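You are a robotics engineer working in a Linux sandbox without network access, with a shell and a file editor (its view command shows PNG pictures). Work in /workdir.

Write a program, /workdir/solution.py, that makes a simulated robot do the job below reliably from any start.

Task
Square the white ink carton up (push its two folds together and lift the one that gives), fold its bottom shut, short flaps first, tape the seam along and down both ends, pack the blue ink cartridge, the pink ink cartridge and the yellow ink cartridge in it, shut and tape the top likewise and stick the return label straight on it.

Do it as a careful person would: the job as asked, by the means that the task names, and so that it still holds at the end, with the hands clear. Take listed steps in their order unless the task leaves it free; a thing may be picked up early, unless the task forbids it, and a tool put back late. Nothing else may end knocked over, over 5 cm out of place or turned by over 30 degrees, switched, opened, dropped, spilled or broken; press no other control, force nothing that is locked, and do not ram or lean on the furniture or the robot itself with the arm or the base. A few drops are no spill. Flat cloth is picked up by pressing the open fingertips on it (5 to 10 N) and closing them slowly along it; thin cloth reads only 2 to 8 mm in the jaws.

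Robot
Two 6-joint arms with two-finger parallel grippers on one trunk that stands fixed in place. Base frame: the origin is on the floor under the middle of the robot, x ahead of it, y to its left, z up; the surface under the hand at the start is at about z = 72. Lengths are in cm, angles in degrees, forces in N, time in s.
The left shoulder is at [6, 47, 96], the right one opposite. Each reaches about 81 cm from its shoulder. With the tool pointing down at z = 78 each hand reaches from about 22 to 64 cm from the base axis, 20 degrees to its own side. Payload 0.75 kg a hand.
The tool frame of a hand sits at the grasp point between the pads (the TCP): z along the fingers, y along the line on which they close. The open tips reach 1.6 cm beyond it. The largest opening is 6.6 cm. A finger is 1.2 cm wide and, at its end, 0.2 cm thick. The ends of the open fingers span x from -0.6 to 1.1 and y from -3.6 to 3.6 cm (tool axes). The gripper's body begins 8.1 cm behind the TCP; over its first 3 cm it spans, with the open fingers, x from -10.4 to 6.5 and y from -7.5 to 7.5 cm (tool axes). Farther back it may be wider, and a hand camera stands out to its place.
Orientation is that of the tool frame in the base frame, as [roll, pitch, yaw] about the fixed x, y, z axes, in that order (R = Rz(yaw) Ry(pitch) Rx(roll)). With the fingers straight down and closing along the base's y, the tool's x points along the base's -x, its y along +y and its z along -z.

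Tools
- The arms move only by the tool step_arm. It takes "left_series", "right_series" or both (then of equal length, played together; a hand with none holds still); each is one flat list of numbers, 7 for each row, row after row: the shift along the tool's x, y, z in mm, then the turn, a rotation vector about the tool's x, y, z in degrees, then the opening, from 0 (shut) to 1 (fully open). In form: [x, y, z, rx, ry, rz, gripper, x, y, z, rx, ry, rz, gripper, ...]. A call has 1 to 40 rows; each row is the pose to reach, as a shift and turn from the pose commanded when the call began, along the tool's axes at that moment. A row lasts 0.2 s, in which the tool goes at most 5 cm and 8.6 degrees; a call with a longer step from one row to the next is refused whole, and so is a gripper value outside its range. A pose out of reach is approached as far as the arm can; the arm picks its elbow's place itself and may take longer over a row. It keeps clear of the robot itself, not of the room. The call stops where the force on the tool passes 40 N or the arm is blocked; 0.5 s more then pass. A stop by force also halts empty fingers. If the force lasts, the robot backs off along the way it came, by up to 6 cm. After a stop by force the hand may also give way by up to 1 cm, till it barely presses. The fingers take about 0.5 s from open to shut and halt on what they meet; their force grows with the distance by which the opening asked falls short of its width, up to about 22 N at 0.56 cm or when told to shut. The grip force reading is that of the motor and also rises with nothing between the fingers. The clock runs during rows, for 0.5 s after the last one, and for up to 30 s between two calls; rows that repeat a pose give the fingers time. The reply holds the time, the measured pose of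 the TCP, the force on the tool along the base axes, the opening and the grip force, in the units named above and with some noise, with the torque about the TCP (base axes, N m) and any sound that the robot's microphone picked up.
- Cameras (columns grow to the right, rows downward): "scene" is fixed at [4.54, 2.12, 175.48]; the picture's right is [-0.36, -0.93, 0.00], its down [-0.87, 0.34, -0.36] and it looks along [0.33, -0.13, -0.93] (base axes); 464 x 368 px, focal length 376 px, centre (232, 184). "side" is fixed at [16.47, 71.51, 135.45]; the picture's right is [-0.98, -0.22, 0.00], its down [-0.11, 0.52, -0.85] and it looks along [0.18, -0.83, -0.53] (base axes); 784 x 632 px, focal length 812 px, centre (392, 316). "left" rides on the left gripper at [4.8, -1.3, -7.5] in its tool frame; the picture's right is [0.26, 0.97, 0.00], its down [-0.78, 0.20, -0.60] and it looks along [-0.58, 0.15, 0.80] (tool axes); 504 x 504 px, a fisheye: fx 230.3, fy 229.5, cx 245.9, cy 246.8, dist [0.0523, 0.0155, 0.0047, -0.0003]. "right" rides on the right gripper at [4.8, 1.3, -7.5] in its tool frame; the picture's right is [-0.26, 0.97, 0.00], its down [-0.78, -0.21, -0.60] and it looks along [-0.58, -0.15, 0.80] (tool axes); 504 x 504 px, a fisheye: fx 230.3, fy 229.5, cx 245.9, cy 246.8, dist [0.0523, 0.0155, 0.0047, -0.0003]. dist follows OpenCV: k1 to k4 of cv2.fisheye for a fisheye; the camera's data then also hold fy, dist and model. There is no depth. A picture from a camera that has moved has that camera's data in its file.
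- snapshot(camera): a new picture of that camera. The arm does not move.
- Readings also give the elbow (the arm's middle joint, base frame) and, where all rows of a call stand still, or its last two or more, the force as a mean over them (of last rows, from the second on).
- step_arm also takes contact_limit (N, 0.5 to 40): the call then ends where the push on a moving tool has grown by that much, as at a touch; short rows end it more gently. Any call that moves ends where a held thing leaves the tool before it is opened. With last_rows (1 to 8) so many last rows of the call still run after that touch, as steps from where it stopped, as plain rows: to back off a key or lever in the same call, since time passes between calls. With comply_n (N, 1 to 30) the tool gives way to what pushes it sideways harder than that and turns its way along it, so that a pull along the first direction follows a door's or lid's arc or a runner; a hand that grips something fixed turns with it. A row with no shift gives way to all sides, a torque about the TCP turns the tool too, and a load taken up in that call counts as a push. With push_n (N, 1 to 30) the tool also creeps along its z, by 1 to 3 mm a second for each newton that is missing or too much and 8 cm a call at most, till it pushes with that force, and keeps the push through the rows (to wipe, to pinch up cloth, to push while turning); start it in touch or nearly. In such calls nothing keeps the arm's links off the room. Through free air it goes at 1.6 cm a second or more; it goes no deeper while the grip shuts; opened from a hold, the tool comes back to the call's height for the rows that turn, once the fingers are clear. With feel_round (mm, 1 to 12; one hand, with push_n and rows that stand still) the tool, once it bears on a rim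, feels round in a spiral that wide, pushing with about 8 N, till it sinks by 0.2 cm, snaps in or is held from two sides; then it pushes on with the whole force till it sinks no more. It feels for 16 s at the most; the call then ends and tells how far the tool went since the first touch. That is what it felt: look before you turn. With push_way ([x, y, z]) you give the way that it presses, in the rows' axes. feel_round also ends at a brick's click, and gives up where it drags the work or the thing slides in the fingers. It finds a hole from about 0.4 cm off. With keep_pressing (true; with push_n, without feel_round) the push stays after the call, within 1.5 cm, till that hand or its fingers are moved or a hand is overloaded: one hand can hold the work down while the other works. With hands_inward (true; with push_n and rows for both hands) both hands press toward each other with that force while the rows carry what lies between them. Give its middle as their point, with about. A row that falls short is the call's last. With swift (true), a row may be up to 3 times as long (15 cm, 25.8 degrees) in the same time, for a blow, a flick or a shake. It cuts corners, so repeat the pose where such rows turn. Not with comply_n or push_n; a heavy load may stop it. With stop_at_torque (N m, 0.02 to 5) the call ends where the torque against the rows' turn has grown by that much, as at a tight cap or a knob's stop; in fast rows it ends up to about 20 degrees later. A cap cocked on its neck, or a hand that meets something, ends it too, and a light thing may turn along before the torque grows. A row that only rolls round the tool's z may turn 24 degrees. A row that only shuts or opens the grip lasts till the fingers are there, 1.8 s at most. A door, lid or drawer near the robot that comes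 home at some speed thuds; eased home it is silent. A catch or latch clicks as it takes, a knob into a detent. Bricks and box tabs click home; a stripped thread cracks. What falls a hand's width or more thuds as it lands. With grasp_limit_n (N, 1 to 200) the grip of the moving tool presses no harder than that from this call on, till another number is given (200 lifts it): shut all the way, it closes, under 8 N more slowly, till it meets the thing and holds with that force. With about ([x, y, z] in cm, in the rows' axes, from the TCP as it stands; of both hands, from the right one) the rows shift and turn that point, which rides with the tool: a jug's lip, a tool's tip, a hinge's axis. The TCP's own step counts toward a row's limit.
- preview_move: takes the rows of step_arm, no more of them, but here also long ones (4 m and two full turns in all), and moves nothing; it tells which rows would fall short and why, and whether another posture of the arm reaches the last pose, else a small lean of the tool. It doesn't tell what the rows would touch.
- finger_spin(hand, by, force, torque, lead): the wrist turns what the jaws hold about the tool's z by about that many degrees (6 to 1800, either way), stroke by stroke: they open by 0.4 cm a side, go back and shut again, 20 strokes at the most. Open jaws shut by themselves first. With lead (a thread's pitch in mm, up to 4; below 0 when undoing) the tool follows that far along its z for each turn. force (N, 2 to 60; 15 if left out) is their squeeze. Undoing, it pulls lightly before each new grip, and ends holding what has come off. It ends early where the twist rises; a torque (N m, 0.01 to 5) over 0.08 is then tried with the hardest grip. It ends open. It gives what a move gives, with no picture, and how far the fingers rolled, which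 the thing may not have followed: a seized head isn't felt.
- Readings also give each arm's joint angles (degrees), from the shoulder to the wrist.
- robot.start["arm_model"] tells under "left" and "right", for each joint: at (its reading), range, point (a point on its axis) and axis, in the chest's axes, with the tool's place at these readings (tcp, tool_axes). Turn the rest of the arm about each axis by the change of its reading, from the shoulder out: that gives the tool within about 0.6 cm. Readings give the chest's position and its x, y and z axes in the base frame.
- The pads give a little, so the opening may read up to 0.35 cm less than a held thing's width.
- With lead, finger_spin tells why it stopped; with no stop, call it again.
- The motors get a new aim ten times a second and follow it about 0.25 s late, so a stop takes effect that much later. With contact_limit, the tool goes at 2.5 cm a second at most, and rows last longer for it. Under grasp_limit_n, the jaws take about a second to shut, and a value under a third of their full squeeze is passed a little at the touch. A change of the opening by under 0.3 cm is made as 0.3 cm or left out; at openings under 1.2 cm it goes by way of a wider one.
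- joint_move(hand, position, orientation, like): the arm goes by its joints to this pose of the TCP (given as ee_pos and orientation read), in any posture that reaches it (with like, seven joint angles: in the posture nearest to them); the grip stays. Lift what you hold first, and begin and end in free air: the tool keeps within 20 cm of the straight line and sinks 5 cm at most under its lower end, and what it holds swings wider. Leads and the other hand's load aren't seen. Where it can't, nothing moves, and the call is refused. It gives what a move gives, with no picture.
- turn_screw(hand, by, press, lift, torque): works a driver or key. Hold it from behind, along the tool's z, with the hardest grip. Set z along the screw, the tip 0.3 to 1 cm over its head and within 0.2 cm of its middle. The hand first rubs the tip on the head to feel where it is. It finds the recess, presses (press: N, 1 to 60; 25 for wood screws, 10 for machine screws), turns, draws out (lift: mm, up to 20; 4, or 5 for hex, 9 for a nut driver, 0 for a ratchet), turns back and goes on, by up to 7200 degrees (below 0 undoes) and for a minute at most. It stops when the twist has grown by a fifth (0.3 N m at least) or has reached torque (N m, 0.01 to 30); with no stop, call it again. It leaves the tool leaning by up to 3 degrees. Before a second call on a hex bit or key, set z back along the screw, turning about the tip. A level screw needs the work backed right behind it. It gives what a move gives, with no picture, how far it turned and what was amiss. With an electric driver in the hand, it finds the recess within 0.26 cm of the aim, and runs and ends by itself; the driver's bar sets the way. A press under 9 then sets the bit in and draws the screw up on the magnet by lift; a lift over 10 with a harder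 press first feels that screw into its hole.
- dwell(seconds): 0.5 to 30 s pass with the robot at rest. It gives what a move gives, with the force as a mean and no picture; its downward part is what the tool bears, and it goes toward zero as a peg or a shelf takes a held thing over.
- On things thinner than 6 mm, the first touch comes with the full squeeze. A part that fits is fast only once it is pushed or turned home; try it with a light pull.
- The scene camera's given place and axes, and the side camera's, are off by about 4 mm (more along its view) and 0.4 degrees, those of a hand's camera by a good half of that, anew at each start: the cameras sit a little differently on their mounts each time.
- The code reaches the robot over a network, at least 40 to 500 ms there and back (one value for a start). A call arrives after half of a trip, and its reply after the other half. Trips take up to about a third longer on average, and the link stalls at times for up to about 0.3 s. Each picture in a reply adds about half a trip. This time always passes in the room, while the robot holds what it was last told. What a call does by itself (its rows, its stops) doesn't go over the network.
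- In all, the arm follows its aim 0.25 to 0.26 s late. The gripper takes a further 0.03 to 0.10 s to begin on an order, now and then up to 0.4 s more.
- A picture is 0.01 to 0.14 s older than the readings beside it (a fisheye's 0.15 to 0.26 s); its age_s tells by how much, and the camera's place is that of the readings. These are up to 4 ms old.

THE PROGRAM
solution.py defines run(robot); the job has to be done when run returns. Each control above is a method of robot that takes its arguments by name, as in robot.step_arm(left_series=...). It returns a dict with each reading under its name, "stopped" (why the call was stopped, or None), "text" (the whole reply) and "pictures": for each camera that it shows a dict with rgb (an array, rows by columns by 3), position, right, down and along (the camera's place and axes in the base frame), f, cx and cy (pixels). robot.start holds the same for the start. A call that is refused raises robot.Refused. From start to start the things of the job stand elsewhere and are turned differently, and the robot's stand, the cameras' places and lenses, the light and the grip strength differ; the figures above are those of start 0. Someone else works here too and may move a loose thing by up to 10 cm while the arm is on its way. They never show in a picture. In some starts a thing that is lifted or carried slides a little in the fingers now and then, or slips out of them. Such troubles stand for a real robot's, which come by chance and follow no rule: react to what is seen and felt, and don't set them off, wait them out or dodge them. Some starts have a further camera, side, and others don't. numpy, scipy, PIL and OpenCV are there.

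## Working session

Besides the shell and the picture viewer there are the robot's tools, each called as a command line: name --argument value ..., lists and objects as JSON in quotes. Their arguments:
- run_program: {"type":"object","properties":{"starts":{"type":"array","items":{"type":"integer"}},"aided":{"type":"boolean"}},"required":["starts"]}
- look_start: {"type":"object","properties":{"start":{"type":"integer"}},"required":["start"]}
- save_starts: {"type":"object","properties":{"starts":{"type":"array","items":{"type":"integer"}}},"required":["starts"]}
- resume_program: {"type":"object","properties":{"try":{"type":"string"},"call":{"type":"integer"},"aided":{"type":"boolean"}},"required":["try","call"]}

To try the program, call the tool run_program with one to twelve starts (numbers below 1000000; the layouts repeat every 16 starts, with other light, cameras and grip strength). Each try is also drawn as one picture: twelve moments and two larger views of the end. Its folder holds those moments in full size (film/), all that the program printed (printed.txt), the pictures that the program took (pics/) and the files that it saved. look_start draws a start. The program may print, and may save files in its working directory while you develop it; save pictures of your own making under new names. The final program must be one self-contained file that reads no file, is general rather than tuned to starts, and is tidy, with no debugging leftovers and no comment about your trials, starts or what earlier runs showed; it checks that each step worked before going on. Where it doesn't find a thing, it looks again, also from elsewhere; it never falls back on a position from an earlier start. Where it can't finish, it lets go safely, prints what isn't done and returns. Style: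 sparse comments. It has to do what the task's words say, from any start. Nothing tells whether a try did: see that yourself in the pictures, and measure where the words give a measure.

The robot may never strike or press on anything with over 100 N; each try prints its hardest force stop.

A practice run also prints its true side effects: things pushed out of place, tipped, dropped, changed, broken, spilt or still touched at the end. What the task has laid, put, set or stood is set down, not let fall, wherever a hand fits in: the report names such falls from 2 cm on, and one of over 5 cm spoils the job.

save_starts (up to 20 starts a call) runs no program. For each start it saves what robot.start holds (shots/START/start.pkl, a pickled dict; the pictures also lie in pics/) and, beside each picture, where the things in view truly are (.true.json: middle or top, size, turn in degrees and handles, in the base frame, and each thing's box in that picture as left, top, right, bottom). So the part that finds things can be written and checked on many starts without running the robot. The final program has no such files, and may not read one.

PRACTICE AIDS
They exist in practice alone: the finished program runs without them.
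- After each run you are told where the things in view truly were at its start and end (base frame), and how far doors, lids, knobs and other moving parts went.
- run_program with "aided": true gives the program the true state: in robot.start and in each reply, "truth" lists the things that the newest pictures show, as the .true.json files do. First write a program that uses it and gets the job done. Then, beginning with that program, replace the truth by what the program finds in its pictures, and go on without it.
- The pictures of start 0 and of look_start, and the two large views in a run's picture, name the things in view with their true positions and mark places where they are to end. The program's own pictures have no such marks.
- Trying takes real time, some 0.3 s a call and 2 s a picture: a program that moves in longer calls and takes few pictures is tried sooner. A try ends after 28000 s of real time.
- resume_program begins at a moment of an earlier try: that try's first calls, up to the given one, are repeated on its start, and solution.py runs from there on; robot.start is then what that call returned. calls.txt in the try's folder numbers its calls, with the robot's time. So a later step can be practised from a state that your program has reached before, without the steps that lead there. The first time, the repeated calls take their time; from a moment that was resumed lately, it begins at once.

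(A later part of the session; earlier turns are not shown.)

```bash
cd /workdir; cat dev/rig.py; cat dev/find.py
```

```text
NOTHING = np.zeros((0, 3))
SOFTNESS = np.array([0.33, 0.29, 0.16, 0.8, 0.5, 3])
FOLDED = 147


class Failed(Exception):
    pass


    """A step is to be begun anew."""


def toward(azimuth, tilt, roll=0):
    """Fingers leaning from straight down toward an azimuth; at roll 0 the housing is on top."""
    return rot(Z, azimuth) @ rot(Y, -tilt) @ np.diag([-1., 1, -1]) @ rot(Z, roll)


def tip_pose(p, R, point=TIP):
    return pose(np.asarray(p, float) - R @ point, R)


def strain(hand, paths, near):
    """How badly an arm follows each of some paths of poses, and the joint angles to begin with."""
    Q, spare = postures(hand, paths)
    cost = (overrun(Q, 8) + 0.1 * overrun(Q, 30)).sum(-1).max(-1) / 3 + np.maximum(0, 25 - np.abs(Q[..., 4])).max(-1) / 15
    cost += (3 * np.maximum(0, 1.5 - spare) + 0.1 * np.maximum(0, 5 - spare)).max(-1)
    cost += np.maximum(0, Q[..., 2] - FOLDED).max(-1) / 2
    cost += 20 * (np.abs(np.diff(Q, axis=-2)) > 150).any((-1, -2)) + np.abs(Q[..., 0, :] - near).sum(-1) / 1000
    side = cost.argmin(0)
    return cost.min(0), np.where(side[..., None], Q[1, ..., 0, :], Q[0, ..., 0, :])


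def best_joints(hand, path, near):
    """Joint angles for the first of some poses, in the posture that serves them all."""
    path = path if isinstance(path, list) else [path]
    cost, q = strain(hand, np.array([blend(A, B, s) for A, B in zip(path, path[1:]) for s in (0, 0.25, 0.5, 0.75)] + path[-1:]), near)
    if cost > 28:
        raise Again(f'the {hand} hand does not reach there')
    return q


def choose(rig, options, make, boxes, opening=0, spared=4, dislike=None, margin=1.5, cargo=None):
    """The option whose paths of poses suit the arms best and leave the hands most room, and what it costs."""
    options = list(options)
    made = [make(*option) for option in options]
    paths = {hand: np.array([path[hand] for path in made]) for hand in made[0]}
    cost = sum(strain(hand, P, rig.arms[hand].aim)[0] for hand, P in paths.items())
    cost = cost + [dislike(*option) if dislike else 0 for option in options]
    skin = hull(opening, spared) if cargo is None else np.vstack([hull(opening, spared), cargo])
    best, least = 0, math.inf
    for batch in np.array_split(np.argsort(cost), math.ceil(len(cost) / 30)):
        if cost[batch[0]] >= least:
            break
        total = cost[batch]
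        for P in paths.values():
            points = skin @ P[batch, :, :3, :3].swapaxes(-1, -2) + P[batch, :, None, :3, 3]
            room = np.array([clearance(points, box).min(-1) for box in boxes])
            total = total + np.maximum(0, margin - room).max(0) + 3 * np.maximum(0, 0.4 - room).sum(0)
        if total.min() < least:
            best, least = batch[total.argmin()], total.min()
    explain(rig, make, options[best], least, made[best], boxes, skin)  #D
    return options[best], least


def flatten(rows):
    return [round(float(v), 4) for move, opening in rows for v in (*move[:3, 3] * 10, *rotvec(move[:3, :3]), opening)]


def overrun(q, margin=0):
    return np.maximum(0, np.maximum(LIMITS[:, 0] + margin - q, q - LIMITS[:, 1] + margin))


class Arm:
    def __init__(self, hand):
        self.hand = hand
        self.offset, self.bias = np.zeros(6), np.zeros(6)
        self.mount = np.eye(4)
        self.grip = 1.
        self.point, self.push = TIP, np.zeros(3)
        self.load_at, self.load = TIP, 0.
        self.cargo = NOTHING

    def read(self, reply):
        get = lambda key: reply[f'{self.hand}_{key}']
        self.reading = pose(get('ee_pos'), Rotation.from_euler('xyz', get('orientation'), degrees=True).as_matrix())
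        self.angles = np.delete(get('joint angles'), 2) * MIRROR[self.hand]
        self.opening, self.force = get('opening'), np.array(get('force'))

    def restart(self, push=0 * Z):
        """Guesses the commanded pose, after the robot has changed it by itself."""
        self.sent, self.aim, self.push, self.adrift = self.command(self.q, 0, push), self.q, push, True

    @property
    def q(self):
        return self.angles + self.offset

    @property
    def at(self):
        return chain(self.hand, self.q)[0] @ inverse(chain(self.hand, self.angles)[0]) @ self.reading

    @property
    def goal(self):
        return chain(self.hand, self.aim)[0]

    @property
    def tip(self):
        return apply(self.at, TIP)

    @property
    def lag(self):
        return apply(self.goal, TIP) - self.tip

    def boxes(self):
        tool, points, _ = chain(self.hand, self.q)
        links = [span([-4, -4, -3], [4, 4, 33], pose(a, aim(b - a, Y))) for a, b in zip(points[1:3], points[2:4])]
        return hand_boxes(tool) + links

    def command(self, q, sense, push):
        """The pose to ask for, so that the joints get to q against friction, droop, load and push."""
        T, points, axes = chain(self.hand, q)
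        moments = np.cross(apply(T, self.point) - points, push) + np.cross(apply(T, self.load_at) - points, self.load * Z)
        give = SOFTNESS * (moments * axes).sum(1) / 100
        lever = np.linalg.norm((apply(T, [0, 0, -8]) - SHOULDER[self.hand])[:2]) / 30
        friction = np.array([0.15, 0.15 + 0.55 * lever, 0.39, 0.18, 0.25, 0.18])
        droop = np.array([-0.1, 0.85 - 0.8 * lever, -0.1, 0, 0, 0])
        return chain(self.hand, q - self.offset + self.bias + droop + give + sense * friction)[0]


class Rig:
    def __init__(self, robot):
        self.robot = robot
        self.arms = {hand: Arm(hand) for hand in HANDS}
        self.left, self.right = self.arms.values()
        self.scene_fix = np.eye(4)
        self.things, self.doubted, self.slipped, self.home = {}, {}, set(), None
        self.held, self.width, self.way_back = None, 0, None
        self.sounds, self.count = [], collections.Counter()
        self.read(robot.start)
        for arm in self.arms.values():
            arm.sent, arm.aim, arm.adrift = arm.reading, arm.q, False

    def read(self, reply):
        self.reply = reply
        self.sounds += re.findall(r'heard:(.*)', reply['text'])
        for arm in self.arms.values():
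            arm.read(reply)
        return reply

    def plan(self, goals, speed, turn):
        """Joint rows through lists of goals: poses are reached in a line, joint angles by the joints."""
        rows = [{hand: self.arms[hand].aim for hand in goals}]
        for k in range(max(map(len, goals.values()))):
            first = rows[-1]
            ends = {hand: path[min(k, len(path) - 1)] for hand, path in goals.items()}
            starts = {hand: chain(hand, q)[0] for hand, q in first.items()}
            done, stride = 0., 1.
            while done < 1 - 1e-9:
                stride = min(stride * 1.5, 1 - done)
                for _ in range(12):
                    row, load = {}, 0
                    for hand, end in ends.items():
                        last, s = rows[-1][hand], done + stride
                        if end.ndim == 1:
                            row[hand] = first[hand] + s * (end - first[hand])
                        else:
                            row[hand] = solve_joints(hand, blend(starts[hand], end, s), last)
                        shift, angle = gap(chain(hand, last)[0], chain(hand, row[hand])[0])
                        load = max(load, shift / speed, angle / turn, np.abs(row[hand] - last).max() / 13)
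                    if load <= 1:
                        break
                    stride *= max(0.3, 0.97 / load)
                done += stride
                rows.append(row)
        return rows

    def go(self, speed=2.5, turn=6., hold=2, grip=None, ease=False, push=None, options=None, **goals):
        """Moves one hand or both; tells whether all of the way was gone. With ease the jaws move in step with it."""
        rows = self.plan({hand: g if isinstance(g, list) else [g] for hand, g in goals.items()}, speed, turn)
        return self.follow(rows, hold, grip, ease, push, options)

    def follow(self, rows, hold=2, grip=None, ease=False, push=None, options=None):
        arms, moving = [self.arms[hand] for hand in rows[0]], len(rows) - 1
        changes = [(push or {}).get(arm.hand, arm.push) - arm.push for arm in arms]
        ramp = max(1, math.ceil(np.linalg.norm(changes, axis=1).max() / 4))
        rows += [rows[-1]] * (max(0, ramp - moving) + max(1, 2 * hold))
        senses, steps = np.zeros((len(arms), 6)), []
        for k, (last, row) in enumerate(zip(rows, rows[1:]), 1):
            senses = np.clip(senses + [(row[hand] - last[hand]) / 0.12 for hand in row], -1, 1) * (k < len(rows) - 1)
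            steps.append([])
            for arm, sense, change in zip(arms, senses, changes):
                force = arm.push + change * min(1, k / ramp)
                opening = np.interp(k if ease else moving, [0, moving], [arm.grip, (grip or {}).get(arm.hand, arm.grip)])
                steps[-1].append((arm.command(row[arm.hand], sense, force), row[arm.hand], force, opening))
        return self.play(arms, steps, options or {})

    def play(self, arms, steps, options):
        """Sends steps of pose, joints, push and opening; goes on after stops that only tell of jaws losing touch."""
        for _ in range(12):
            rows, last = [], [arm.sent for arm in arms]
            for step in steps:
                parts = 1 + int(np.max([np.divide(gap(T, end[0]), [4.8, 8.4]) for T, end in zip(last, step)]))
                rows += [[(blend(T, end[0], (i + 1) / parts), *end[1:]) for T, end in zip(last, step)] for i in range(parts)]
                last = [end[0] for end in step]
            series = {arm.hand + '_series': flatten((inverse(arm.sent) @ T, opening) for T, _, _, opening in column)
                      for arm, column in zip(arms, zip(*rows[:40]))}
            reply = self.read(self.robot.step_arm(**series, **options))
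            short = re.search(r'out of reach.*?row (\d+)', reply['text'])
            slipped = re.search(r'stopped in row (\d+).*held thing left', reply['text'])
            done = int((slipped or short)[1]) if slipped or short else min(40, len(rows))
            for arm, reached in zip(arms, rows[done - 1]):
                arm.sent, arm.aim, arm.push, arm.grip = reached
                if np.abs(arm.q - arm.aim).max() > 25:
                    arm.aim = solve_joints(arm.hand, arm.goal, arm.q)
            for arm in self.arms.values() if reply['stopped'] else ():
                arm.restart()
            if short or reply['stopped'] and not slipped:
                return False
            steps = rows[max(0, done - 2):] if slipped or reply['stopped'] else rows[done:]
            if not steps:
                return True
        return False

    def press(self, arm, goal, way, force, wait):
        """Waits some rows, then moves a hand by what it lacks to a pose, while the robot keeps up a push one way."""
        move = inverse(arm.at) @ goal
        count = 1 + int(gap(arm.at, goal)[0] / 0.6)
        rows = flatten((blend(np.eye(4), move, np.clip(k / count, 0, 1)), arm.grip) for k in range(1 - wait, count + 2))
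        self.read(self.robot.step_arm(**{arm.hand + '_series': rows}, push_n=force, push_way=(way @ arm.at[:3, :3]).tolist()))
        arm.restart((force + 2) * way)

    def swing(self, grip=None, speed=3.5, **goals):
        """Goes by the joints, round what is in the way, to joint angles, a pose or the first of some poses."""
        ends = {hand: g if np.shape(g) == (6,) else best_joints(hand, g, self.arms[hand].aim) for hand, g in goals.items()}
        for part in (1, 0.5, 0.3):
            self.travel(ends, grip, part * speed)
            for arm in map(self.arms.get, ends):
                if arm.adrift:
                    self.cross(arm, arm.aim)
            if max(np.abs(self.arms[hand].q - end).max() for hand, end in ends.items()) < 12:
                return
        raise Again('an arm did not get where it should')

    def travel(self, ends, grip, speed):
        paths = {}
        for hand, end in ends.items():
            other = self.arms[HANDS[hand == 'left']]
            boxes = self.room()
            for q in (other.aim, ends.get(other.hand, other.aim)):
                boxes += hand_boxes(chain(other.hand, q)[0])
            paths[hand] = route(self.arms[hand], end, boxes)
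        count = max(map(len, paths.values()))
        rows = self.plan({hand: path if len(path) == count else np.linspace(self.arms[hand].aim, path[0], count + 1)[1:] for hand, path in paths.items()}, speed, 7.5)
        straight = lambda row: [hand for hand in row if abs(row[hand][4]) < 12]
        runs = [list(run) for _, run in itertools.groupby(rows, key=lambda row: bool(straight(row)))]
        for run, after in zip(runs, [*runs[1:], rows[-1:]]):
            if straight(run[0]):
                for hand in {hand for row in run for hand in straight(row)}:
                    self.cross(self.arms[hand], after[0][hand])
            elif not self.follow([{hand: self.arms[hand].aim for hand in paths}, *run], grip=grip):
                return

    def cross(self, arm, q):
        """Leads an arm by its joints: that works near a straight wrist too, and leaves no doubt about the commanded pose."""
        T = arm.command(q, 0, arm.push)
        try:
            self.read(self.robot.joint_move(hand=arm.hand, position=T[:3, 3].tolist(), like=np.insert((q - arm.offset) * MIRROR[arm.hand], 2, 0).tolist(),
                                            orientation=Rotation.from_matrix(T[:3, :3]).as_euler('xyz', degrees=True).tolist()))
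            arm.sent, arm.aim, arm.adrift = T, q, False
        except self.robot.Refused:
            print('  !! refused')  #D
            self.go(**{arm.hand: q})

    def boxes(self, *but):
        return [thing.box() for name, thing in self.things.items() if name not in (*but, self.held)]

    def room(self, *but):
        return FURNITURE + self.boxes(*but)

    def wait(self, seconds):
        self.read(self.robot.dwell(seconds=seconds))

    def heard(self, sound):
        """How often a sound was heard since last asked."""
        count = sum(len(re.findall(r'\b' + sound, line)) for line in self.sounds)
        self.sounds = [line.replace(sound, '') for line in self.sounds]
        return count

    def jaws(self, wait=3, options=None, **openings):
        return self.go(hold=wait, grip=openings, options=options, **{hand: self.arms[hand].aim for hand in openings})

    def learn(self, *hands):
        """In free air: takes what the joints still lack as their bias."""
        for hand in hands:
            arm = self.arms[hand]
            if np.abs(arm.aim - arm.q).max() < 4:
                arm.bias, arm.aim = arm.bias + arm.aim - arm.q, arm.q

    def picture(self, camera):
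        return self.placed(camera, self.robot.snapshot(camera=camera)['pictures'][camera])

    def placed(self, name, picture):
        camera = Camera(picture)
        camera.name = name
        if name in HANDS:
            arm = self.arms[name]
            camera.angles = arm.angles
            camera.in_hand = inverse(chain(name, arm.angles)[0]) @ camera.T
            camera.T = chain(name, arm.q)[0] @ arm.mount @ camera.in_hand
        else:
            camera.T = camera.T @ self.scene_fix
        return camera


def hull(opening, spared=0):
    """Points on the surface of a hand, in its tool frame, save for so many cm of the fingertips."""
    points = [[0.35 + edge * (0.55 + 0.32 * back), side * (3.3 * opening + 0.2 + 0.38 * back), 1.6 - back]
              for back in np.arange(spared, 7.5, 1.2) for edge in (-1, 0, 1) for side in (-1, 1)]
    return np.vstack([points, *[box_points(box, 2.2) for box in HAND_PARTS]])


def clearance(points, box):
    frame, half = box
    outside = np.abs(apply(inverse(frame), points)) - half
    return (np.linalg.norm(np.maximum(outside, 0), axis=-1) + np.minimum(outside.max(-1), 0)).min(-1)


def span(low, high, frame=np.eye(4)):
    low, high = np.asarray(low, float), np.asarray(high, float)
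    return frame @ pose((low + high) / 2), (high - low) / 2


def box_points(box, step=4):
    frame, half = box
    grid = np.meshgrid(*[np.linspace(-h, h, 1 + math.ceil(2 * h / step)) for h in half])
    points = np.stack(grid, -1).reshape(-1, 3)
    return apply(frame, points[(np.abs(points) > half - 1e-6).any(1)])


FURNITURE = [span([-35, -70, 76.5], [15, 70, 83.5]), span([0, -150, 0], [150, 150, TABLE]), span([-35, -36, 83.5], [15, 36, 97])]
HAND_PARTS = [span([-2.7, -7.6, -10.2], [2, 7.6, -7.4]), span([-11, -2.2, -13.5], [-4, 2.2, -9]), span([4.3, -2.2, -10], [6.5, 2.2, -7]),
              span([-2, -2, -22], [2, 2, -12])]
HAND_BOXES = [span([-2, -4, -7], [2.5, 4, 1.6]), span([-11, -7.5, -14], [6.5, 7.5, -7]), span([-3, -3, -25], [3, 3, -14])]


def hand_boxes(T):
    return [(T @ frame, half) for frame, half in HAND_BOXES]


def bodies(hand, Q, points):
    """Where points of a hand, and its forearm, are at many sets of joint angles."""
    Q = np.atleast_2d(Q)
    turned = lambda axes, *angles: Rotation.from_euler(axes, np.column_stack(angles), degrees=True).as_matrix()
    elbow = SHOULDER[hand] + turned('ZY', Q[:, 0], Q[:, 1] + CRANK)[..., 2] * UPPER
    fore = turned('ZY', Q[:, 0], Q[:, 1] + Q[:, 2] - 90)
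    tool = fore @ turned('XYX', *Q[:, 3:].T) @ TOOL_AT_ZERO
    tcp = elbow + fore[..., 0] * FORE + tool[..., 2] * HAND
    sleeve = np.array([[x, y, z] for x in (12, 18, 24, 30) for y in (-2.5, 2.5) for z in (-2.5, 2.5)])
    return np.concatenate([points @ tool.transpose(0, 2, 1) + tcp[:, None], sleeve @ fore.transpose(0, 2, 1) + elbow[:, None]], 1)


def route(arm, end, boxes, margin=2.5):
    """Joint angles by way of which an arm gets to others with the most room."""
    start, points = arm.aim, np.vstack([hull(arm.grip)[::2], arm.cargo])
    room = lambda P: np.array([clearance(P, box) for box in boxes])
    rims = bodies(arm.hand, [start, end], points)
    at_rims = room(rims)

    def lack(path):
        Q = np.vstack([np.linspace(a, b, 2 + int(np.abs(b - a).max() / 5)) for a, b in zip([start, *path], path)])
        P = bodies(arm.hand, Q, points)
        away = np.linalg.norm(P[:, None] - rims, axis=-1).max(-1)
        needed = np.minimum(margin, (at_rims[:, None] - 0.3 + 0.1 * away).min(-1))
        return (needed - room(P)).max()

    random = np.random.default_rng(0)
    best, least = [end], lack([end])
    for reach in (8, 16, 28, 45):
        vias = start + (end - start) * random.uniform([0, 0.5], [0.5, 1], (50, 2))[..., None]
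        vias += reach * (random.normal(size=(50, 2, 6)) * [0.5, 0.4, 0.5, 0.3, 0.6, 0.3] + [0, -0.8, 0, 0, 0, 0])
        paths = [[*np.clip(via, LIMITS[:, 0] + 8, LIMITS[:, 1] - [8, 8, 178 - FOLDED, 8, 8, 8]), end] for via in vias]
        for path in sorted(paths, key=lambda path: np.abs(np.diff([start, *path], axis=0)).max(1).sum()):
            if least <= 0:
                return best
            if (found := lack(path)) < least:
                best, least = path, found
    print('  !! no route', arm.hand, least)  #D
    return best


def brush(pixels):
    return cv2.getStructuringElement(cv2.MORPH_ELLIPSE, (2 * pixels + 1,) * 2)


def grown(mask, pixels):
    return cv2.dilate(np.uint8(mask), brush(pixels)) > 0


def closed(image, pixels):
    return cv2.morphologyEx(np.float32(image), cv2.MORPH_CLOSE, brush(pixels))


def pixel_grid(camera):
    return np.dstack(np.indices(camera.rgb.shape[:2])[::-1])


def render(camera, solids, origin, size):
    """The joint silhouette of convex solids in a window of a picture."""
    fine = 4 if max(size) < 200 else 2
    mask = np.zeros(size[::-1] * fine, np.uint8)
    for solid in solids:
        pixels = (camera.project(solid) - origin + 0.5) * fine - 0.5
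        cv2.fillConvexPoly(mask, cv2.convexHull(np.int32(pixels.clip(-9999, 9999) * 16)), 255, shift=4)
    return blur(cv2.resize(mask, size, interpolation=cv2.INTER_AREA).astype(np.float32) / 255, 0.6)


def search(camera, seen, known, solids, x, reach):
    """Slides a guess (x, y and further numbers) to where its silhouette best covers what is seen."""
    middle = np.vstack(solids(x)).mean(0)
    pixel = camera.project(middle)
    half = int(np.abs(camera.project(np.vstack(solids(x))) - pixel).max()) + 7
    sigma = max(1.5, half / 20)
    shape = blur(render(camera, solids(x), pixel - half, np.full(2, 2 * half + 1)), sigma)
    slid = lambda image, kernel: cv2.filter2D(image, -1, kernel, borderType=cv2.BORDER_CONSTANT)
    near = render(camera, [disc(*middle[:2], reach, middle[2])], 0, np.array(seen.shape[::-1])) > 0.5
    _, score, _, best = cv2.minMaxLoc(2 * slid(blur(seen * known, sigma), shape) - slid(known, shape**2), np.uint8(near))
    return score, x + np.r_[(camera.on_plane(best, middle) - middle)[:2], 0 * x[2:]]


def settle(camera, seen, known, solids, start, spread):
    """Adjusts the numbers that place some solids till these cover what is seen; gives the area explained and its share."""
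    x = start
    for sigma in (3, 1.5, 0.7):
        pixels = camera.project(np.vstack(solids(x)))
        low, high = np.int32(np.clip([pixels.min(0) - 3 * sigma - 6, pixels.max(0) + 3 * sigma + 6], 0, seen.shape[::-1]))
        if min(high - low) < 8:
            return 0, 0, x
        window, stride = np.s_[low[1]:high[1], low[0]:high[0]], math.ceil(sigma)
        shape = lambda x: render(camera, solids(x), low, high - low)
        errors = lambda x: np.r_[stride * blur((shape(x) - seen[window]) * known[window], sigma)[::stride, ::stride].ravel(), (x - start) / spread]
        travel = [np.abs(camera.project(np.vstack(solids(x + step))) - pixels).max() for step in np.diag(spread)]
        steps, error = np.diag(spread * sigma / np.maximum(travel, sigma)), errors(x)
        for _ in range(8):
            slopes = np.column_stack([errors(x + step) - errors(x - step) for step in steps]) / 2
            move = np.linalg.lstsq(slopes, -error, rcond=None)[0]
            trials = [x + part * move @ steps for part in (0, 0.4, 1, 2)]
            last, (error, x) = error @ error, min(zip(map(errors, trials), trials), key=lambda pair: pair[0] @ pair[0])
            if error @ error > 0.998 * last:
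                break
    covered = shape(x)
    explained = (known[window] * covered * (2 * seen[window] - covered)).sum()
    return explained, explained / ((known[window] * covered**2).sum() + 0.05 * covered.sum() + 1), x


def from_above(camera):
    """A fisheye's picture as that of a plain camera which looks straight down."""
    plain = Camera({'position': camera.T[:3, 3], 'right': -Y, 'down': -X, 'along': -Z, 'f': 110, 'cx': 220, 'cy': 220, 'rgb': np.zeros((440, 440))})
    places = plain.on_plane(pixel_grid(plain), TABLE * Z)
    plain.name, plain.rgb = camera.name, camera.sample(places, blur(camera.rgb, 0.8))
    return plain, plain.rays(pixel_grid(plain)) @ camera.T[:3, 2] > cos(59)


WOOD = np.array([0.77, 0.58, 0.29])


class View:
    """A picture's pixels, sorted by colour; the table's wood tells what white is."""

    def __init__(self, camera):
        self.camera, self.valid = (camera, True) if camera.dist is None else from_above(camera)
        rgb, self.rays = self.camera.rgb, self.camera.rays(pixel_grid(self.camera))
        white = np.median(camera.rgb[is_wood(camera.rgb)], 0) / WOOD
        r, g, b = cv2.split(blur(np.float32(rgb / np.where(rgb > 250, rgb.clip(1), white)), 0.5))
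        hue, warmth = np.degrees(np.arctan2(3**0.5 * (g - b), 2 * r - g - b)), (r - b) / (r + b + 0.06) / 0.43
        self.bright = np.maximum(r, g).clip(b)
        strong = ramp((self.bright - np.minimum(r, g).clip(None, b)) / (self.bright + 0.1), 0.2, 0.4)
        near = lambda angle, width: strong * ramp(width - np.abs(wrap(hue - angle)), -3, 3)
        burnt = (rgb[..., 0] > 240) & (warmth < 1.1)
        self.tints = {'blue': np.maximum(near(205, 40), ramp(-warmth, 0.12, 0.35)), 'pink': near(335, 27),
                      'yellow': near(65 - 12 * (warmth - 1).clip(0), 21) * ~burnt}
        sheen = ~grown(~((r > 0.9) & (np.abs(warmth - 0.5) < 0.2)), self.pixels(1))
        glare = grown(sheen, self.pixels(6)) & ~grown(closed((r > 0.85) & (warmth > 0.15), 1) < 0.5, 1)
        self.pale = (1 - ramp(warmth, 0.2, 0.8)) * ~grown(glare, 1)

    def pixels(self, length):
        return round(length * self.camera.focal[0] / (self.camera.T[2, 3] - TABLE - 4))

    def past(self, boxes, margin=0.):
        """The pixels that look past some boxes."""
        clear = np.ones(self.pale.shape, bool)
        for frame, half in boxes:
            origin, rays = apply(inverse(frame), self.camera.T[:3, 3]), self.rays @ frame[:3, :3] + 1e-9
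            a, b = (-half - margin - origin) / rays, (half + margin - origin) / rays
            clear &= np.minimum(a, b).max(-1).clip(0) >= np.maximum(a, b).min(-1)
        return clear

    def free(self, rig, boxes):
        """The pixels in which the table, or a thing on it, is hidden neither by some boxes nor by an arm."""
        arms = [box for arm in rig.arms.values() for box in arm.boxes()]
        hidden = grown(~self.past(arms, 1.5) & (self.pale > 0.4) & (self.bright < 0.6), 2)
        return self.valid & ~self.past([rig.table]) & self.past(boxes, 0.5) & ~hidden

    def locate(self, seen, known, solids, starts, spread, reach):
        """The best fit from some starts; that from the first is kept if it does about as well."""
        evidence, starts = (self.camera, np.float32(seen), np.float32(known), solids), np.array(starts, float)
        ranked = sorted((search(*evidence, x, reach) for x in starts), key=lambda pair: -pair[0])
        fits = [settle(*evidence, x, np.array(spread, float)) for x in (starts[0], *[x for _, x in ranked[:3]])]
        return max(fits, key=lambda fit: fit[0] * (1.04 if fit is fits[0] else 1))


def see_table(view):
    bare = ~grown((view.pale > 0.05) | (view.bright < 0.5), 2)
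    places = view.camera.on_plane(pixel_grid(view.camera)[bare], TABLE * Z)
    low, high = np.percentile(places[places[:, 0] > 15], [0.2, 99.8], 0)
    return span(low - 0.01 * Z, high)
```

```bash
cd /workdir; cat dev/lib.py dev/calib.py; cat dev/dbg.py; cat /tmp/m1.py
```

```text
import collections
import contextlib
import itertools
import math
import re

import cv2
import numpy as np
from scipy.optimize import least_squares
from scipy.spatial.transform import Rotation

HANDS = ('left', 'right')
X, Y, Z = np.eye(3)
TABLE = 72.
TIP = np.array([0.35, 0, 1.6])


def unit(v):
    v = np.asarray(v, float)
    return v / np.linalg.norm(v)


def from_rotvec(v):
    return cv2.Rodrigues(np.radians(np.asarray(v, float)))[0]


def rot(axis, degrees):
    return from_rotvec(unit(axis) * degrees)


def rotvec(R):
    return Rotation.from_matrix(R).as_rotvec(degrees=True)


def pose(p=(0, 0, 0), R=np.eye(3)):
    T = np.eye(4)
    T[:3, :3], T[:3, 3] = R, p
    return T


def nudge(x):
    return pose(x[:3], from_rotvec(x[3:6]))


def inverse(T):
    return pose(-T[:3, :3].T @ T[:3, 3], T[:3, :3].T)


def apply(T, points):
    return np.asarray(points, float) @ T[:3, :3].T + T[:3, 3]


def shifted(T, d):
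    return pose(T[:3, 3] + d, T[:3, :3])


def aim(z, x):
    """Tool axes with the fingers along z and the tool's x as near to x as can be."""
    z = unit(z)
    x = unit(np.asarray(x, float) - z * np.dot(x, z))
    return np.column_stack([x, np.cross(z, x), z])


def blend(A, B, s):
    turn = rotvec(A[:3, :3].T @ B[:3, :3])
    return pose(A[:3, 3] + s * (B[:3, 3] - A[:3, 3]), A[:3, :3] @ from_rotvec(s * turn))


def gap(A, B):
    alike = ((A[:3, :3] * B[:3, :3]).sum() - 1) / 2
    return np.linalg.norm(A[:3, 3] - B[:3, 3]), math.degrees(math.acos(min(1, max(-1, alike))))


def sin(degrees):
    return math.sin(math.radians(degrees))


def cos(degrees):
    return math.cos(math.radians(degrees))


def heading(v):
    return math.degrees(math.atan2(v[1], v[0]))


def placed(x, y, z, yaw):
    return pose([x, y, z], rot(Z, yaw))


def wrap(degrees, period=360):
    return (degrees + period / 2) % period - period / 2


UPPER, FORE, HAND, CRANK = 30.59, 30.0, 19.97, 11.23
LIMITS = np.array([[-175, 175], [-104, 70], [2, 178], [-175, 175], [-105, 126], [-175, 175]], float)
TOOL_AT_ZERO = np.array([[0, 0, 1], [0, 1, 0], [-1, 0, 0]], float)
SHOULDER = {'left': np.array([6., 47, 96]), 'right': np.array([6., -47, 96])}
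MIRROR = {'left': np.array([-1, 1, 1, -1, 1, -1]), 'right': np.ones(6)}


def chain(hand, q):
    """The tool's pose, and each joint's point and axis."""
    R0 = rot(Z, q[0])
    s = SHOULDER[hand]
    elbow = s + R0 @ rot(Y, q[1] + CRANK) @ Z * UPPER
    R2 = R0 @ rot(Y, q[1] + q[2] - 90)
    wrist = elbow + R2 @ X * FORE
    R3 = R2 @ rot(X, q[3])
    R5 = R3 @ rot(Y, q[4]) @ rot(X, q[5])
    points = np.array([s, s, elbow, wrist, wrist, wrist])
    axes = np.array([Z, R0 @ Y, R0 @ Y, R2 @ X, R3 @ Y, R5 @ X])
    return pose(wrist + R5 @ X * HAND, R5 @ TOOL_AT_ZERO), points, axes


def postures(hand, T):
    """Joint angles for poses, with the wrist bent either way, and the reach to spare in cm."""
    w = T[..., :3, 3] - HAND * T[..., :3, 2] - SHOULDER[hand]
    waist, d = np.arctan2(w[..., 1], w[..., 0]), np.linalg.norm(w, axis=-1)
    rise, spare = np.arcsin(w[..., 2] / d), UPPER + FORE - d
    corner = lambda a, b: np.arccos(np.clip((a * a + d * d - b * b) / (2 * a * d), -1, 1))
    shoulder = math.pi / 2 - rise - corner(UPPER, FORE) - math.radians(CRANK)
    slope = corner(FORE, UPPER) - rise
    fore = Rotation.from_euler('ZY', np.column_stack([waist.ravel(), slope.ravel()])).as_matrix()
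    M = fore.reshape(*d.shape, 3, 3).swapaxes(-1, -2) @ T[..., :3, :3] @ TOOL_AT_ZERO.T
    q = np.degrees(np.stack([waist, shoulder, slope + math.pi / 2 - shoulder, np.arctan2(M[..., 1, 0], -M[..., 2, 0]),
                             np.arccos(np.clip(M[..., 0, 0], -1, 1)), np.arctan2(M[..., 0, 1], M[..., 0, 2])], -1))
    return np.stack([q, wrap(q * [1, 1, 1, 1, -1, 1] + [0, 0, 0, 180, 0, 180])]), spare


def solve_joints(hand, T, near):
    return min(near + wrap(postures(hand, T)[0] - near), key=lambda q: np.abs(q - near).sum())


class Camera:
    def __init__(self, picture):
        self.rgb = picture.get('rgb')
        axes = np.column_stack([picture['right'], picture['down'], picture['along']])
        self.T = pose(picture['position'], Rotation.from_matrix(axes).as_matrix())
        self.focal = np.array([picture['f'], picture.get('fy', picture['f'])])
        self.centre = np.array([picture['cx'], picture['cy']])
        self.dist = np.array(picture['dist']) if picture.get('model') == 'fisheye' else None

    def bent(self, angle):
        return angle * (1 + sum(k * angle**(2 * i + 2) for i, k in enumerate(self.dist)))

    def project(self, points):
        p = apply(inverse(self.T), points)
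        if self.dist is None:
            return p[..., :2] / p[..., 2:] * self.focal + self.centre
        r = np.maximum(np.linalg.norm(p[..., :2], axis=-1, keepdims=True), 1e-9)
        return p[..., :2] / r * self.bent(np.arctan2(r, p[..., 2:])) * self.focal + self.centre

    def rays(self, pixels):
        u = (np.asarray(pixels, float) - self.centre) / self.focal
        r = np.maximum(np.linalg.norm(u, axis=-1, keepdims=True), 1e-9)
        if self.dist is None:
            angle = np.arctan(r)
        else:
            table = np.linspace(0, 1.7, 400)
            angle = np.interp(r, self.bent(table), table)
        return np.concatenate([u / r * np.sin(angle), np.cos(angle)], -1) @ self.T[:3, :3].T

    def on_plane(self, pixels, point, normal=Z):
        d = self.rays(pixels)
        o = self.T[:3, 3]
        return o + d * (np.dot(np.asarray(point) - o, normal) / (d @ normal))[..., None]

    def sample(self, points, image=None):
        uv = self.project(points).astype(np.float32)
        return cv2.remap(self.rgb if image is None else image, uv[..., 0], uv[..., 1], cv2.INTER_LINEAR)


PARKED = {'left': np.array([12., -30, 112, 0, 85, 0]), 'right': np.array([-12., -30, 112, 0, 85, 0])}
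SURVEY = [(-7, -15, 128, 0, 55, -100), (0, -5, 125, 45, 55, -90), (15, 5, 118, 55, 50, -20), (28, 2, 118, 30, 35, 40),
          (36, 22, 71, 0, 92, 115), (42, 8, 100, 0, 55, 10), (48, 4, 118, -50, 50, 70), (22, -15, 128, -35, 60, 125)]
GRAIN_SCALE = 6
GRAIN_GRID = np.dstack(np.meshgrid(np.arange(16, 92, 1 / GRAIN_SCALE), np.arange(-76, 76, 1 / GRAIN_SCALE), TABLE, indexing='ij'))
FINGER_CORNERS = np.array([[0.9, -3.3, 1.6], [0.9, 3.3, 1.6]])


def blur(image, sigma):
    return cv2.GaussianBlur(image, (0, 0), sigma)


def is_wood(rgb):
    """Under any colour cast the wood is far warmer than white and grey things."""
    r, g, b = cv2.split(np.log(rgb + np.float32(4)))
    warm = (r - b > 0.7) & (g > b) & (r > 4)
    return (r - b > np.median((r - b)[warm]) - 0.5) & (np.abs(r - g - np.median((r - g)[warm])) < 0.3) & (r > 4) if warm.any() else warm


def grain(camera):
    """The table's grain as seen from straight above, and where it is seen."""
    image = camera.sample(GRAIN_GRID)
    mask = cv2.morphologyEx(is_wood(image).astype(np.uint8), cv2.MORPH_CLOSE, np.ones((3, 3)))
    mask = cv2.erode(mask, np.ones((7, 7))).astype(np.float32)
    rays = camera.T[:3, 3] - GRAIN_GRID
    mask *= rays[..., 2] / (rays**2).sum(2) * camera.focal[0] > (1.3 if camera.dist is None else 2)
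    smooth = lambda a, sigma: blur(a * mask, sigma) / (blur(mask, sigma) + 1e-3)
    shade = np.log(image[..., :2].astype(np.float32).sum(2) + 20)
    bands = smooth(shade, 1) - smooth(shade, 6)
    return bands / np.sqrt(smooth(bands**2, 12) + 1e-5) * mask, mask


def match_grain(view, chart, half, search):
    """Places in a view, the same places in the chart, and weights that are low along the grain."""
    found = []
    padded = np.pad(chart[0], search)
    for i in range(half, view[0].shape[0] - half, 20):
        for j in range(half, view[0].shape[1] - half, 20):
            patch = np.s_[i - half:i + half + 1, j - half:j + half + 1]
            if view[1][patch].mean() < 0.6 or chart[1][patch].mean() < 0.5:
                continue
            region = padded[i - half:i + half + 1 + 2 * search, j - half:j + half + 1 + 2 * search]
            scores = cv2.matchTemplate(region, view[0][patch], cv2.TM_CCORR_NORMED)
            _, top, _, (v, u) = cv2.minMaxLoc(scores)
            if top < 0.35 or min(u, v) == 0 or max(u, v) == 2 * search:
                continue
            n = scores[u - 1:u + 2, v - 1:v + 2]
            cross = (n[0, 0] + n[2, 2] - n[0, 2] - n[2, 0]) / 4
            curvature = -np.array([[n[0, 1] + n[2, 1] - 2 * top, cross], [cross, n[1, 0] + n[1, 2] - 2 * top]])
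            sharp, axes = np.linalg.eigh(curvature)
            if sharp[0] > 1e-6:
                d = np.linalg.solve(curvature, [(n[2, 1] - n[0, 1]) / 2, (n[1, 2] - n[1, 0]) / 2]).clip(-1, 1)
                d = np.append(d + [u - search, v - search], 0) / GRAIN_SCALE
                found.append((GRAIN_GRID[i, j], GRAIN_GRID[i, j] + d, (axes * (sharp / sharp[1])**0.75) @ axes.T * top))
    return [np.array(column) for column in zip(*found)]


def finger_corners(views):
    """The pixels of the open fingers' corners: they are what stays dark in all views."""
    bright = np.max([view.rgb.max(2) for view in views], 0).astype(np.float32)
    found = []
    for corner in FINGER_CORNERS:
        u, v = views[0].project(apply(views[0].T @ inverse(views[0].in_hand), corner)).round().astype(int)
        window = cv2.resize(bright[v - 25:v + 25, u - 25:u + 25], None, fx=4, fy=4)
        rows, columns = np.nonzero(window < np.percentile(window, [8, 60]).mean())
        k = np.argmax(-np.sign(corner[1]) * columns - 1.5 * rows)
        found.append((np.array([columns[k], rows[k]]) + 0.5) / 4 - 0.5 + [u - 25, v - 25])
    return np.array(found)


def fit_arms(scene, views):
    """Joint offsets, camera mounts and the scene camera's error that make all views of the grain agree."""
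    scale = np.r_[[0.4] * 6, np.tile(np.r_[[1] * 3, [3] * 3, [0.25] * 6], 2)]
    corners = {hand: finger_corners([view for view in views if view.name == hand]) for hand in HANDS}
    given = scene.T

    def place(u):
        x = u * scale
        arms = {hand: (p[:6], nudge(p[6:])) for hand, p in zip(HANDS, x[6:].reshape(2, 12))}
        scene.T = given @ nudge(x)
        for view in views:
            view.tool = chain(view.name, view.angles + arms[view.name][0])[0]
            view.T = view.tool @ arms[view.name][1] @ view.in_hand
        return arms

    def residuals(u):
        place(u)
        errors = [np.einsum('nij,nj->ni', weights, (view.on_plane(seen, Z * TABLE) - scene.on_plane(charted, Z * TABLE))[:, :2]).ravel() / spread
                  for view, seen, charted, weights in pairs]
        for hand in HANDS:
            view = next(view for view in views if view.name == hand)
            errors += [(view.project(apply(view.tool, FINGER_CORNERS)) - corners[hand]).ravel() / 3] * 12
        return np.concatenate(errors + [u / 2] * 4)

    u = np.zeros(len(scale))
    for half, search, spread in ((30, 40, 1.), (30, 18, 0.4), (22, 7, 0.25), (20, 3, 0.2)):
        chart, pairs = grain(scene), []
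        for view in views:
            found = match_grain(grain(view), chart, half, search)
            if found:
                pairs.append((view, view.project(found[0]), scene.project(found[1]), found[2]))
        u = least_squares(residuals, u, loss='cauchy', max_nfev=15).x
        arms = place(u)
    counts = {hand: sum(len(p[1]) for p in pairs if p[0].name == hand) for hand in HANDS}
    good = min(counts.values()) > 60 and np.median(np.abs(residuals(u))) * spread < 0.05
    print(counts, np.median(np.abs(residuals(u))) * spread, (u * scale)[:6], '\n', (u * scale)[6:].reshape(2, 12))
    place(u)
    return good, arms, inverse(given) @ scene.T


def calibrate(rig):
    rig.go(**PARKED, grip={'left': 1, 'right': 1}, speed=4, hold=1)
    scene, views = rig.picture('scene'), []
    for angles in SURVEY:
        rig.go(**{hand: angles * MIRROR[hand] for hand in HANDS}, speed=4, hold=1)
        views += [rig.picture(hand) for hand in HANDS]
    good, arms, rig.scene_fix = fit_arms(scene, views)
    for hand, arm in rig.arms.items():
        arm.offset, arm.mount = arms[hand]
        arm.aim = arm.aim + arm.offset
    return good


import pickle, builtins, os, time
T0 = time.time()
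np.set_printoptions(precision=2, suppress=True, linewidth=200)
_out = open('out.txt', 'w')
def print(*a, **k):
    builtins.print(*a, **k, file=_out, flush=True)
_Rig = Rig
class Rig(_Rig):
    calls = -1
    ignore = ()
    has_side = False
    quiet = False
    last_truth = {}
    def read(self, r):
        self.calls += 1
        with open('replies.txt', 'a') as f: f.write('#%d\n' % self.calls + r['text'] + '\n\n')
        extra = [l[:170] for l in r['text'].split('\n') if l and not re.match(r'(left|right)_|chest|stops so far|time_s|(left|right) joints allow|picture|heard: (rip|snap)', l)]
        if extra and self.calls: print('  !!', self.calls, extra)
        return super().read(r)
    def plan(self, goals, speed, turn):
        rows = super().plan(goals, speed, turn)
        for h in goals:
            Q = np.array([r[h] for r in rows])
            if overrun(Q).any(): print('  !! limits', h, Q.min(0), Q.max(0))
            P = np.array([apply(chain(h, q)[0], hull(self.arms[h].grip)) for q in Q])
            boxes = {'platform': (pose([-10, 0, 80]), np.array([25, 70, 3.5]))}
            c = clearance(P, boxes['platform'])
            if c.min() < 0.3: print('  !! near platform', h, '%.1f' % c.min())
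        return rows
    def snap(self, cam, tag):
        r = self.robot.snapshot(camera=cam)
        p = r['pictures'][cam]
        self.calls += 1
        self.last_truth = r
        pickle.dump(dict(cam=self.placed(cam, p).__dict__, pic=p, at={h: a.at for h, a in self.arms.items()}, q={h: a.q for h, a in self.arms.items()}, truth=r.get('truth')), open(f'{tag}_{cam}.pkl', 'wb'))
        cv2.imwrite(f'{tag}_{cam}.png', p['rgb'][..., ::-1])
        return r
    def picture(self, cam):
        return self.placed(cam, self.snap(cam, 'p%03d' % (self.calls + 1))['pictures'][cam])
    def save(self, tag):
        more = {k: v for k, v in self.__dict__.items() if k not in ('robot', 'arms', 'left', 'right', 'reply', 'last_truth', 'things', 'home', 'doubted')}
        pack = lambda t: t and (type(t).__name__, {k: v for k, v in t.__dict__.items() if k != 'view'})
        pickle.dump(dict(arms={h: dict(a.__dict__) for h, a in self.arms.items()}, more=more, things={n: pack(t) for n, t in self.things.items()},
                         home=pack(self.home), doubted=None), open(f'ck_{self.calls}.pkl', 'wb'))
        print('ck', tag, self.calls, 't', round(self.reply['time_s']), 'real', round(time.time() - T0))
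    def load(self, path):
        d = pickle.load(open('/workdir/runs/' + path, 'rb'))
        for h, a in self.arms.items():
            for k in set(d['arms'][h]) - {'reading', 'angles', 'opening', 'force'}: setattr(a, k, d['arms'][h][k])
        self.__dict__.update(d['more'])
        if self.held == 'gun': self.width = 2.2
        def unpack(p):
            if p:
                t = object.__new__(globals()[p[0]]); t.__dict__.update(p[1]); return t
        self.things = {n: unpack(p) for n, p in d['things'].items()}
        self.home, self.doubted = unpack(d['home']), {}
        for t in self.things.values():
            if isinstance(t, Cartridge) and not hasattr(t, 'half'): t.__init__(t.colour, CARTRIDGE, *t.numbers)
        for t in (self.things['gun'], self.home):
            if not hasattr(t, 'tumbled'): t.__init__(*t.numbers)
        return self
SHORT = {'left wall': 'LW', 'right wall': 'RW', 'back wall': 'BW', 'left bottom flap': 'lb', 'right bottom flap': 'rb', 'front bottom flap': 'fb', 'back bottom flap': 'bb', 'left top flap': 'lt', 'right top flap': 'rt', 'front top flap': 'ft', 'back top flap': 'bt'}
def state(r):
    s = ''
    for t in sorted(r.get('truth') or [], key=lambda t: t['name']):
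        n = t['name'].replace('white ink carton', '').strip()
        if n in SHORT and round(t['now']) and n not in ('back wall', 'right wall'): s += ' %s=%d' % (SHORT[n], round(t['now']))
        elif n == '': s += ' C=%s/%d/%d' % (t['centre'], t['yaw'], t['tilt'])
    return s
def rep(rig, tag, cam=None, hands=HANDS, frame=np.eye(4)):
    r = rig.reply
    for c in (cam or '').split(): r = rig.snap(c, tag)
    f = lambda v, n=1: ','.join('%.*f' % (n, x) for x in v)
    print(tag, *['%s %s lag %s F %s |' % (h[0], f(apply(inverse(frame), rig.arms[h].tip)), f(rig.arms[h].lag @ frame[:3, :3]), f(rig.arms[h].force, 0)) for h in hands], state(r))
def thing(r, name):
    for t in r['truth']:
        if t['name'] == name: return t
def gun_in_tool(rig, r):
    t = thing(r, 'blue tape gun')
    c, h = apply(inverse(rig.right.at), [t['centre'], t['handles'][0]])
    side = np.sign(c[1] - h[1])
    d = c - h
    u = unit([d[0], 0, d[2]])
    v = side * Y
    R = np.column_stack([u, v, np.cross(u, v)])
    a = math.degrees(math.atan2(d @ v, d @ u) - math.atan2(1.75, 9.35))
    R = R @ rot(Z, a)
    return pose(c - R @ [-13.75, 5.1, 0], R)
def trace(rig, tag, cam='scene'):
    if rig.quiet: cam = ''
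    cam = ' '.join(c for c in cam.split() if c != 'side' or rig.has_side)
    rep(rig, '%03d%s' % (rig.calls, tag.replace(' ', '')), cam)
def report(rig, what, thing, guess, how):
    if thing is None: return print('  !!', what, guess.name, 'not seen %.2f' % rig.fitted)
    print(what, 'q%.2f' % thing.quality, compare(rig.last_truth.get('truth'), thing), '| off', ','.join('%.1f' % v for v in thing.numbers[:3] - guess.numbers[:3]), how or '')
def run_steps(rig, first=0, last=99):
    if not first: rig.has_side = 'side' in rig.robot.start['pictures']
    for k, (name, step, rounds) in enumerate(STEPS):
        if first <= k <= last:
            print('####', k, name)
            rig.step = k
            try: persist(rig, step, rounds)
            except Failed as why: return print('FAILED', why)
            rig.save('after %d' % k)
def seam_report(seam, goal, push):
    rig = seam.rig
    G = inverse(seam.frame) @ rig.right.at @ seam.hold
    f = lambda v, n=1: ','.join('%.*f' % (n, x) for x in v)
    print(' %d %s p%s at %s ang %.0f,%.0f,%.0f' % (rig.calls, f(goal), f(push[::2], 0), f(seam.at), math.degrees(math.atan2(-G[0, 0], -G[2, 0])), math.degrees(math.asin(G[1, 0])), math.degrees(math.asin(G[1, 1]))),
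          'lag', f(seam.lag), 'fit', f(rig.fitted[[0, 2, 3]], 0), f(rig.fitted[4:6]), '%.2f' % rig.fitted[6], 'o%.2f F' % rig.right.opening, f(rig.right.force @ seam.frame[:3, :3], 0), *''.join(rig.sounds).replace(',', '').split())
def peek(rig):
    """Pictures of both end walls."""
    carton = rig.things['carton']
    for hand in HANDS:
        F = carton.frame @ FACING[hand]
        def stages(d, az, tilt, roll):
            R = toward(az, tilt, roll)
            return {hand: [F @ tip_pose([11 + d, 0, 9], R)]}
        look = lambda d, az, tilt, roll: 5 * (1 - toward(az, tilt, roll) @ [-0.58, 0, 0.8] @ unit([-d, 0, -18]))
        option, cost = choose(rig, itertools.product((9, 12), range(0, 360, 30), (0, 20, 40), range(0, 360, 30)), stages, rig.room(), 1, dislike=look)
        rig.swing(**stages(*option), grip={hand: 1})
        rig.snap(hand, '%03dpeek' % rig.calls)
        rig.swing(**PARKED)
exec(open('/workdir/dev/env.py').read())
def state(s, n, run='091'):
    cks = sorted(int(f.split('_')[-1][:-4]) for f in glob.glob(f'runs/{run}_start{s}/ck_*.pkl'))
    rig = offline(f'{run}_start{s}/ck_{max(c for c in cks if c <= n)}.pkl')
    cam, d = loadpic(f'runs/{run}_start{s}/p{n:03d}_scene.pkl')
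    for h, a in rig.arms.items(): a.angles = d['q'][h] - a.offset
    return rig, cam, d
if __name__ == '__main__':
    ims = []
    for s, n in ((71, 185), (71, 297), (70, 482), (70, 484)):
        rig, cam, d = state(s, n); v = View(cam); c = rig.things['carton']
        known = v.free(rig, [b for name in set(c.hiders) & set(rig.things) for b in rig.things[name].cover()])
        im = np.uint8(np.dstack([v.pale * 255, v.pale * 255 * known, v.pale * 255 * known + 70 * ~known]))
        im = cv2.resize(im, None, fx=1.5, fy=1.5)
        f = c.found(rig, v)
        outlines(im, cam, f.solids(), (0, 200, 0), 1.5); outlines(im, cam, rig.things['leaflet'].solids(), (0, 255, 255), 1.5)
        print(s, n, rig.things['leaflet'].numbers, f.numbers, thing(d, 'carton leaflet'))
        ims.append(im)
    sheet(ims, 2)
```

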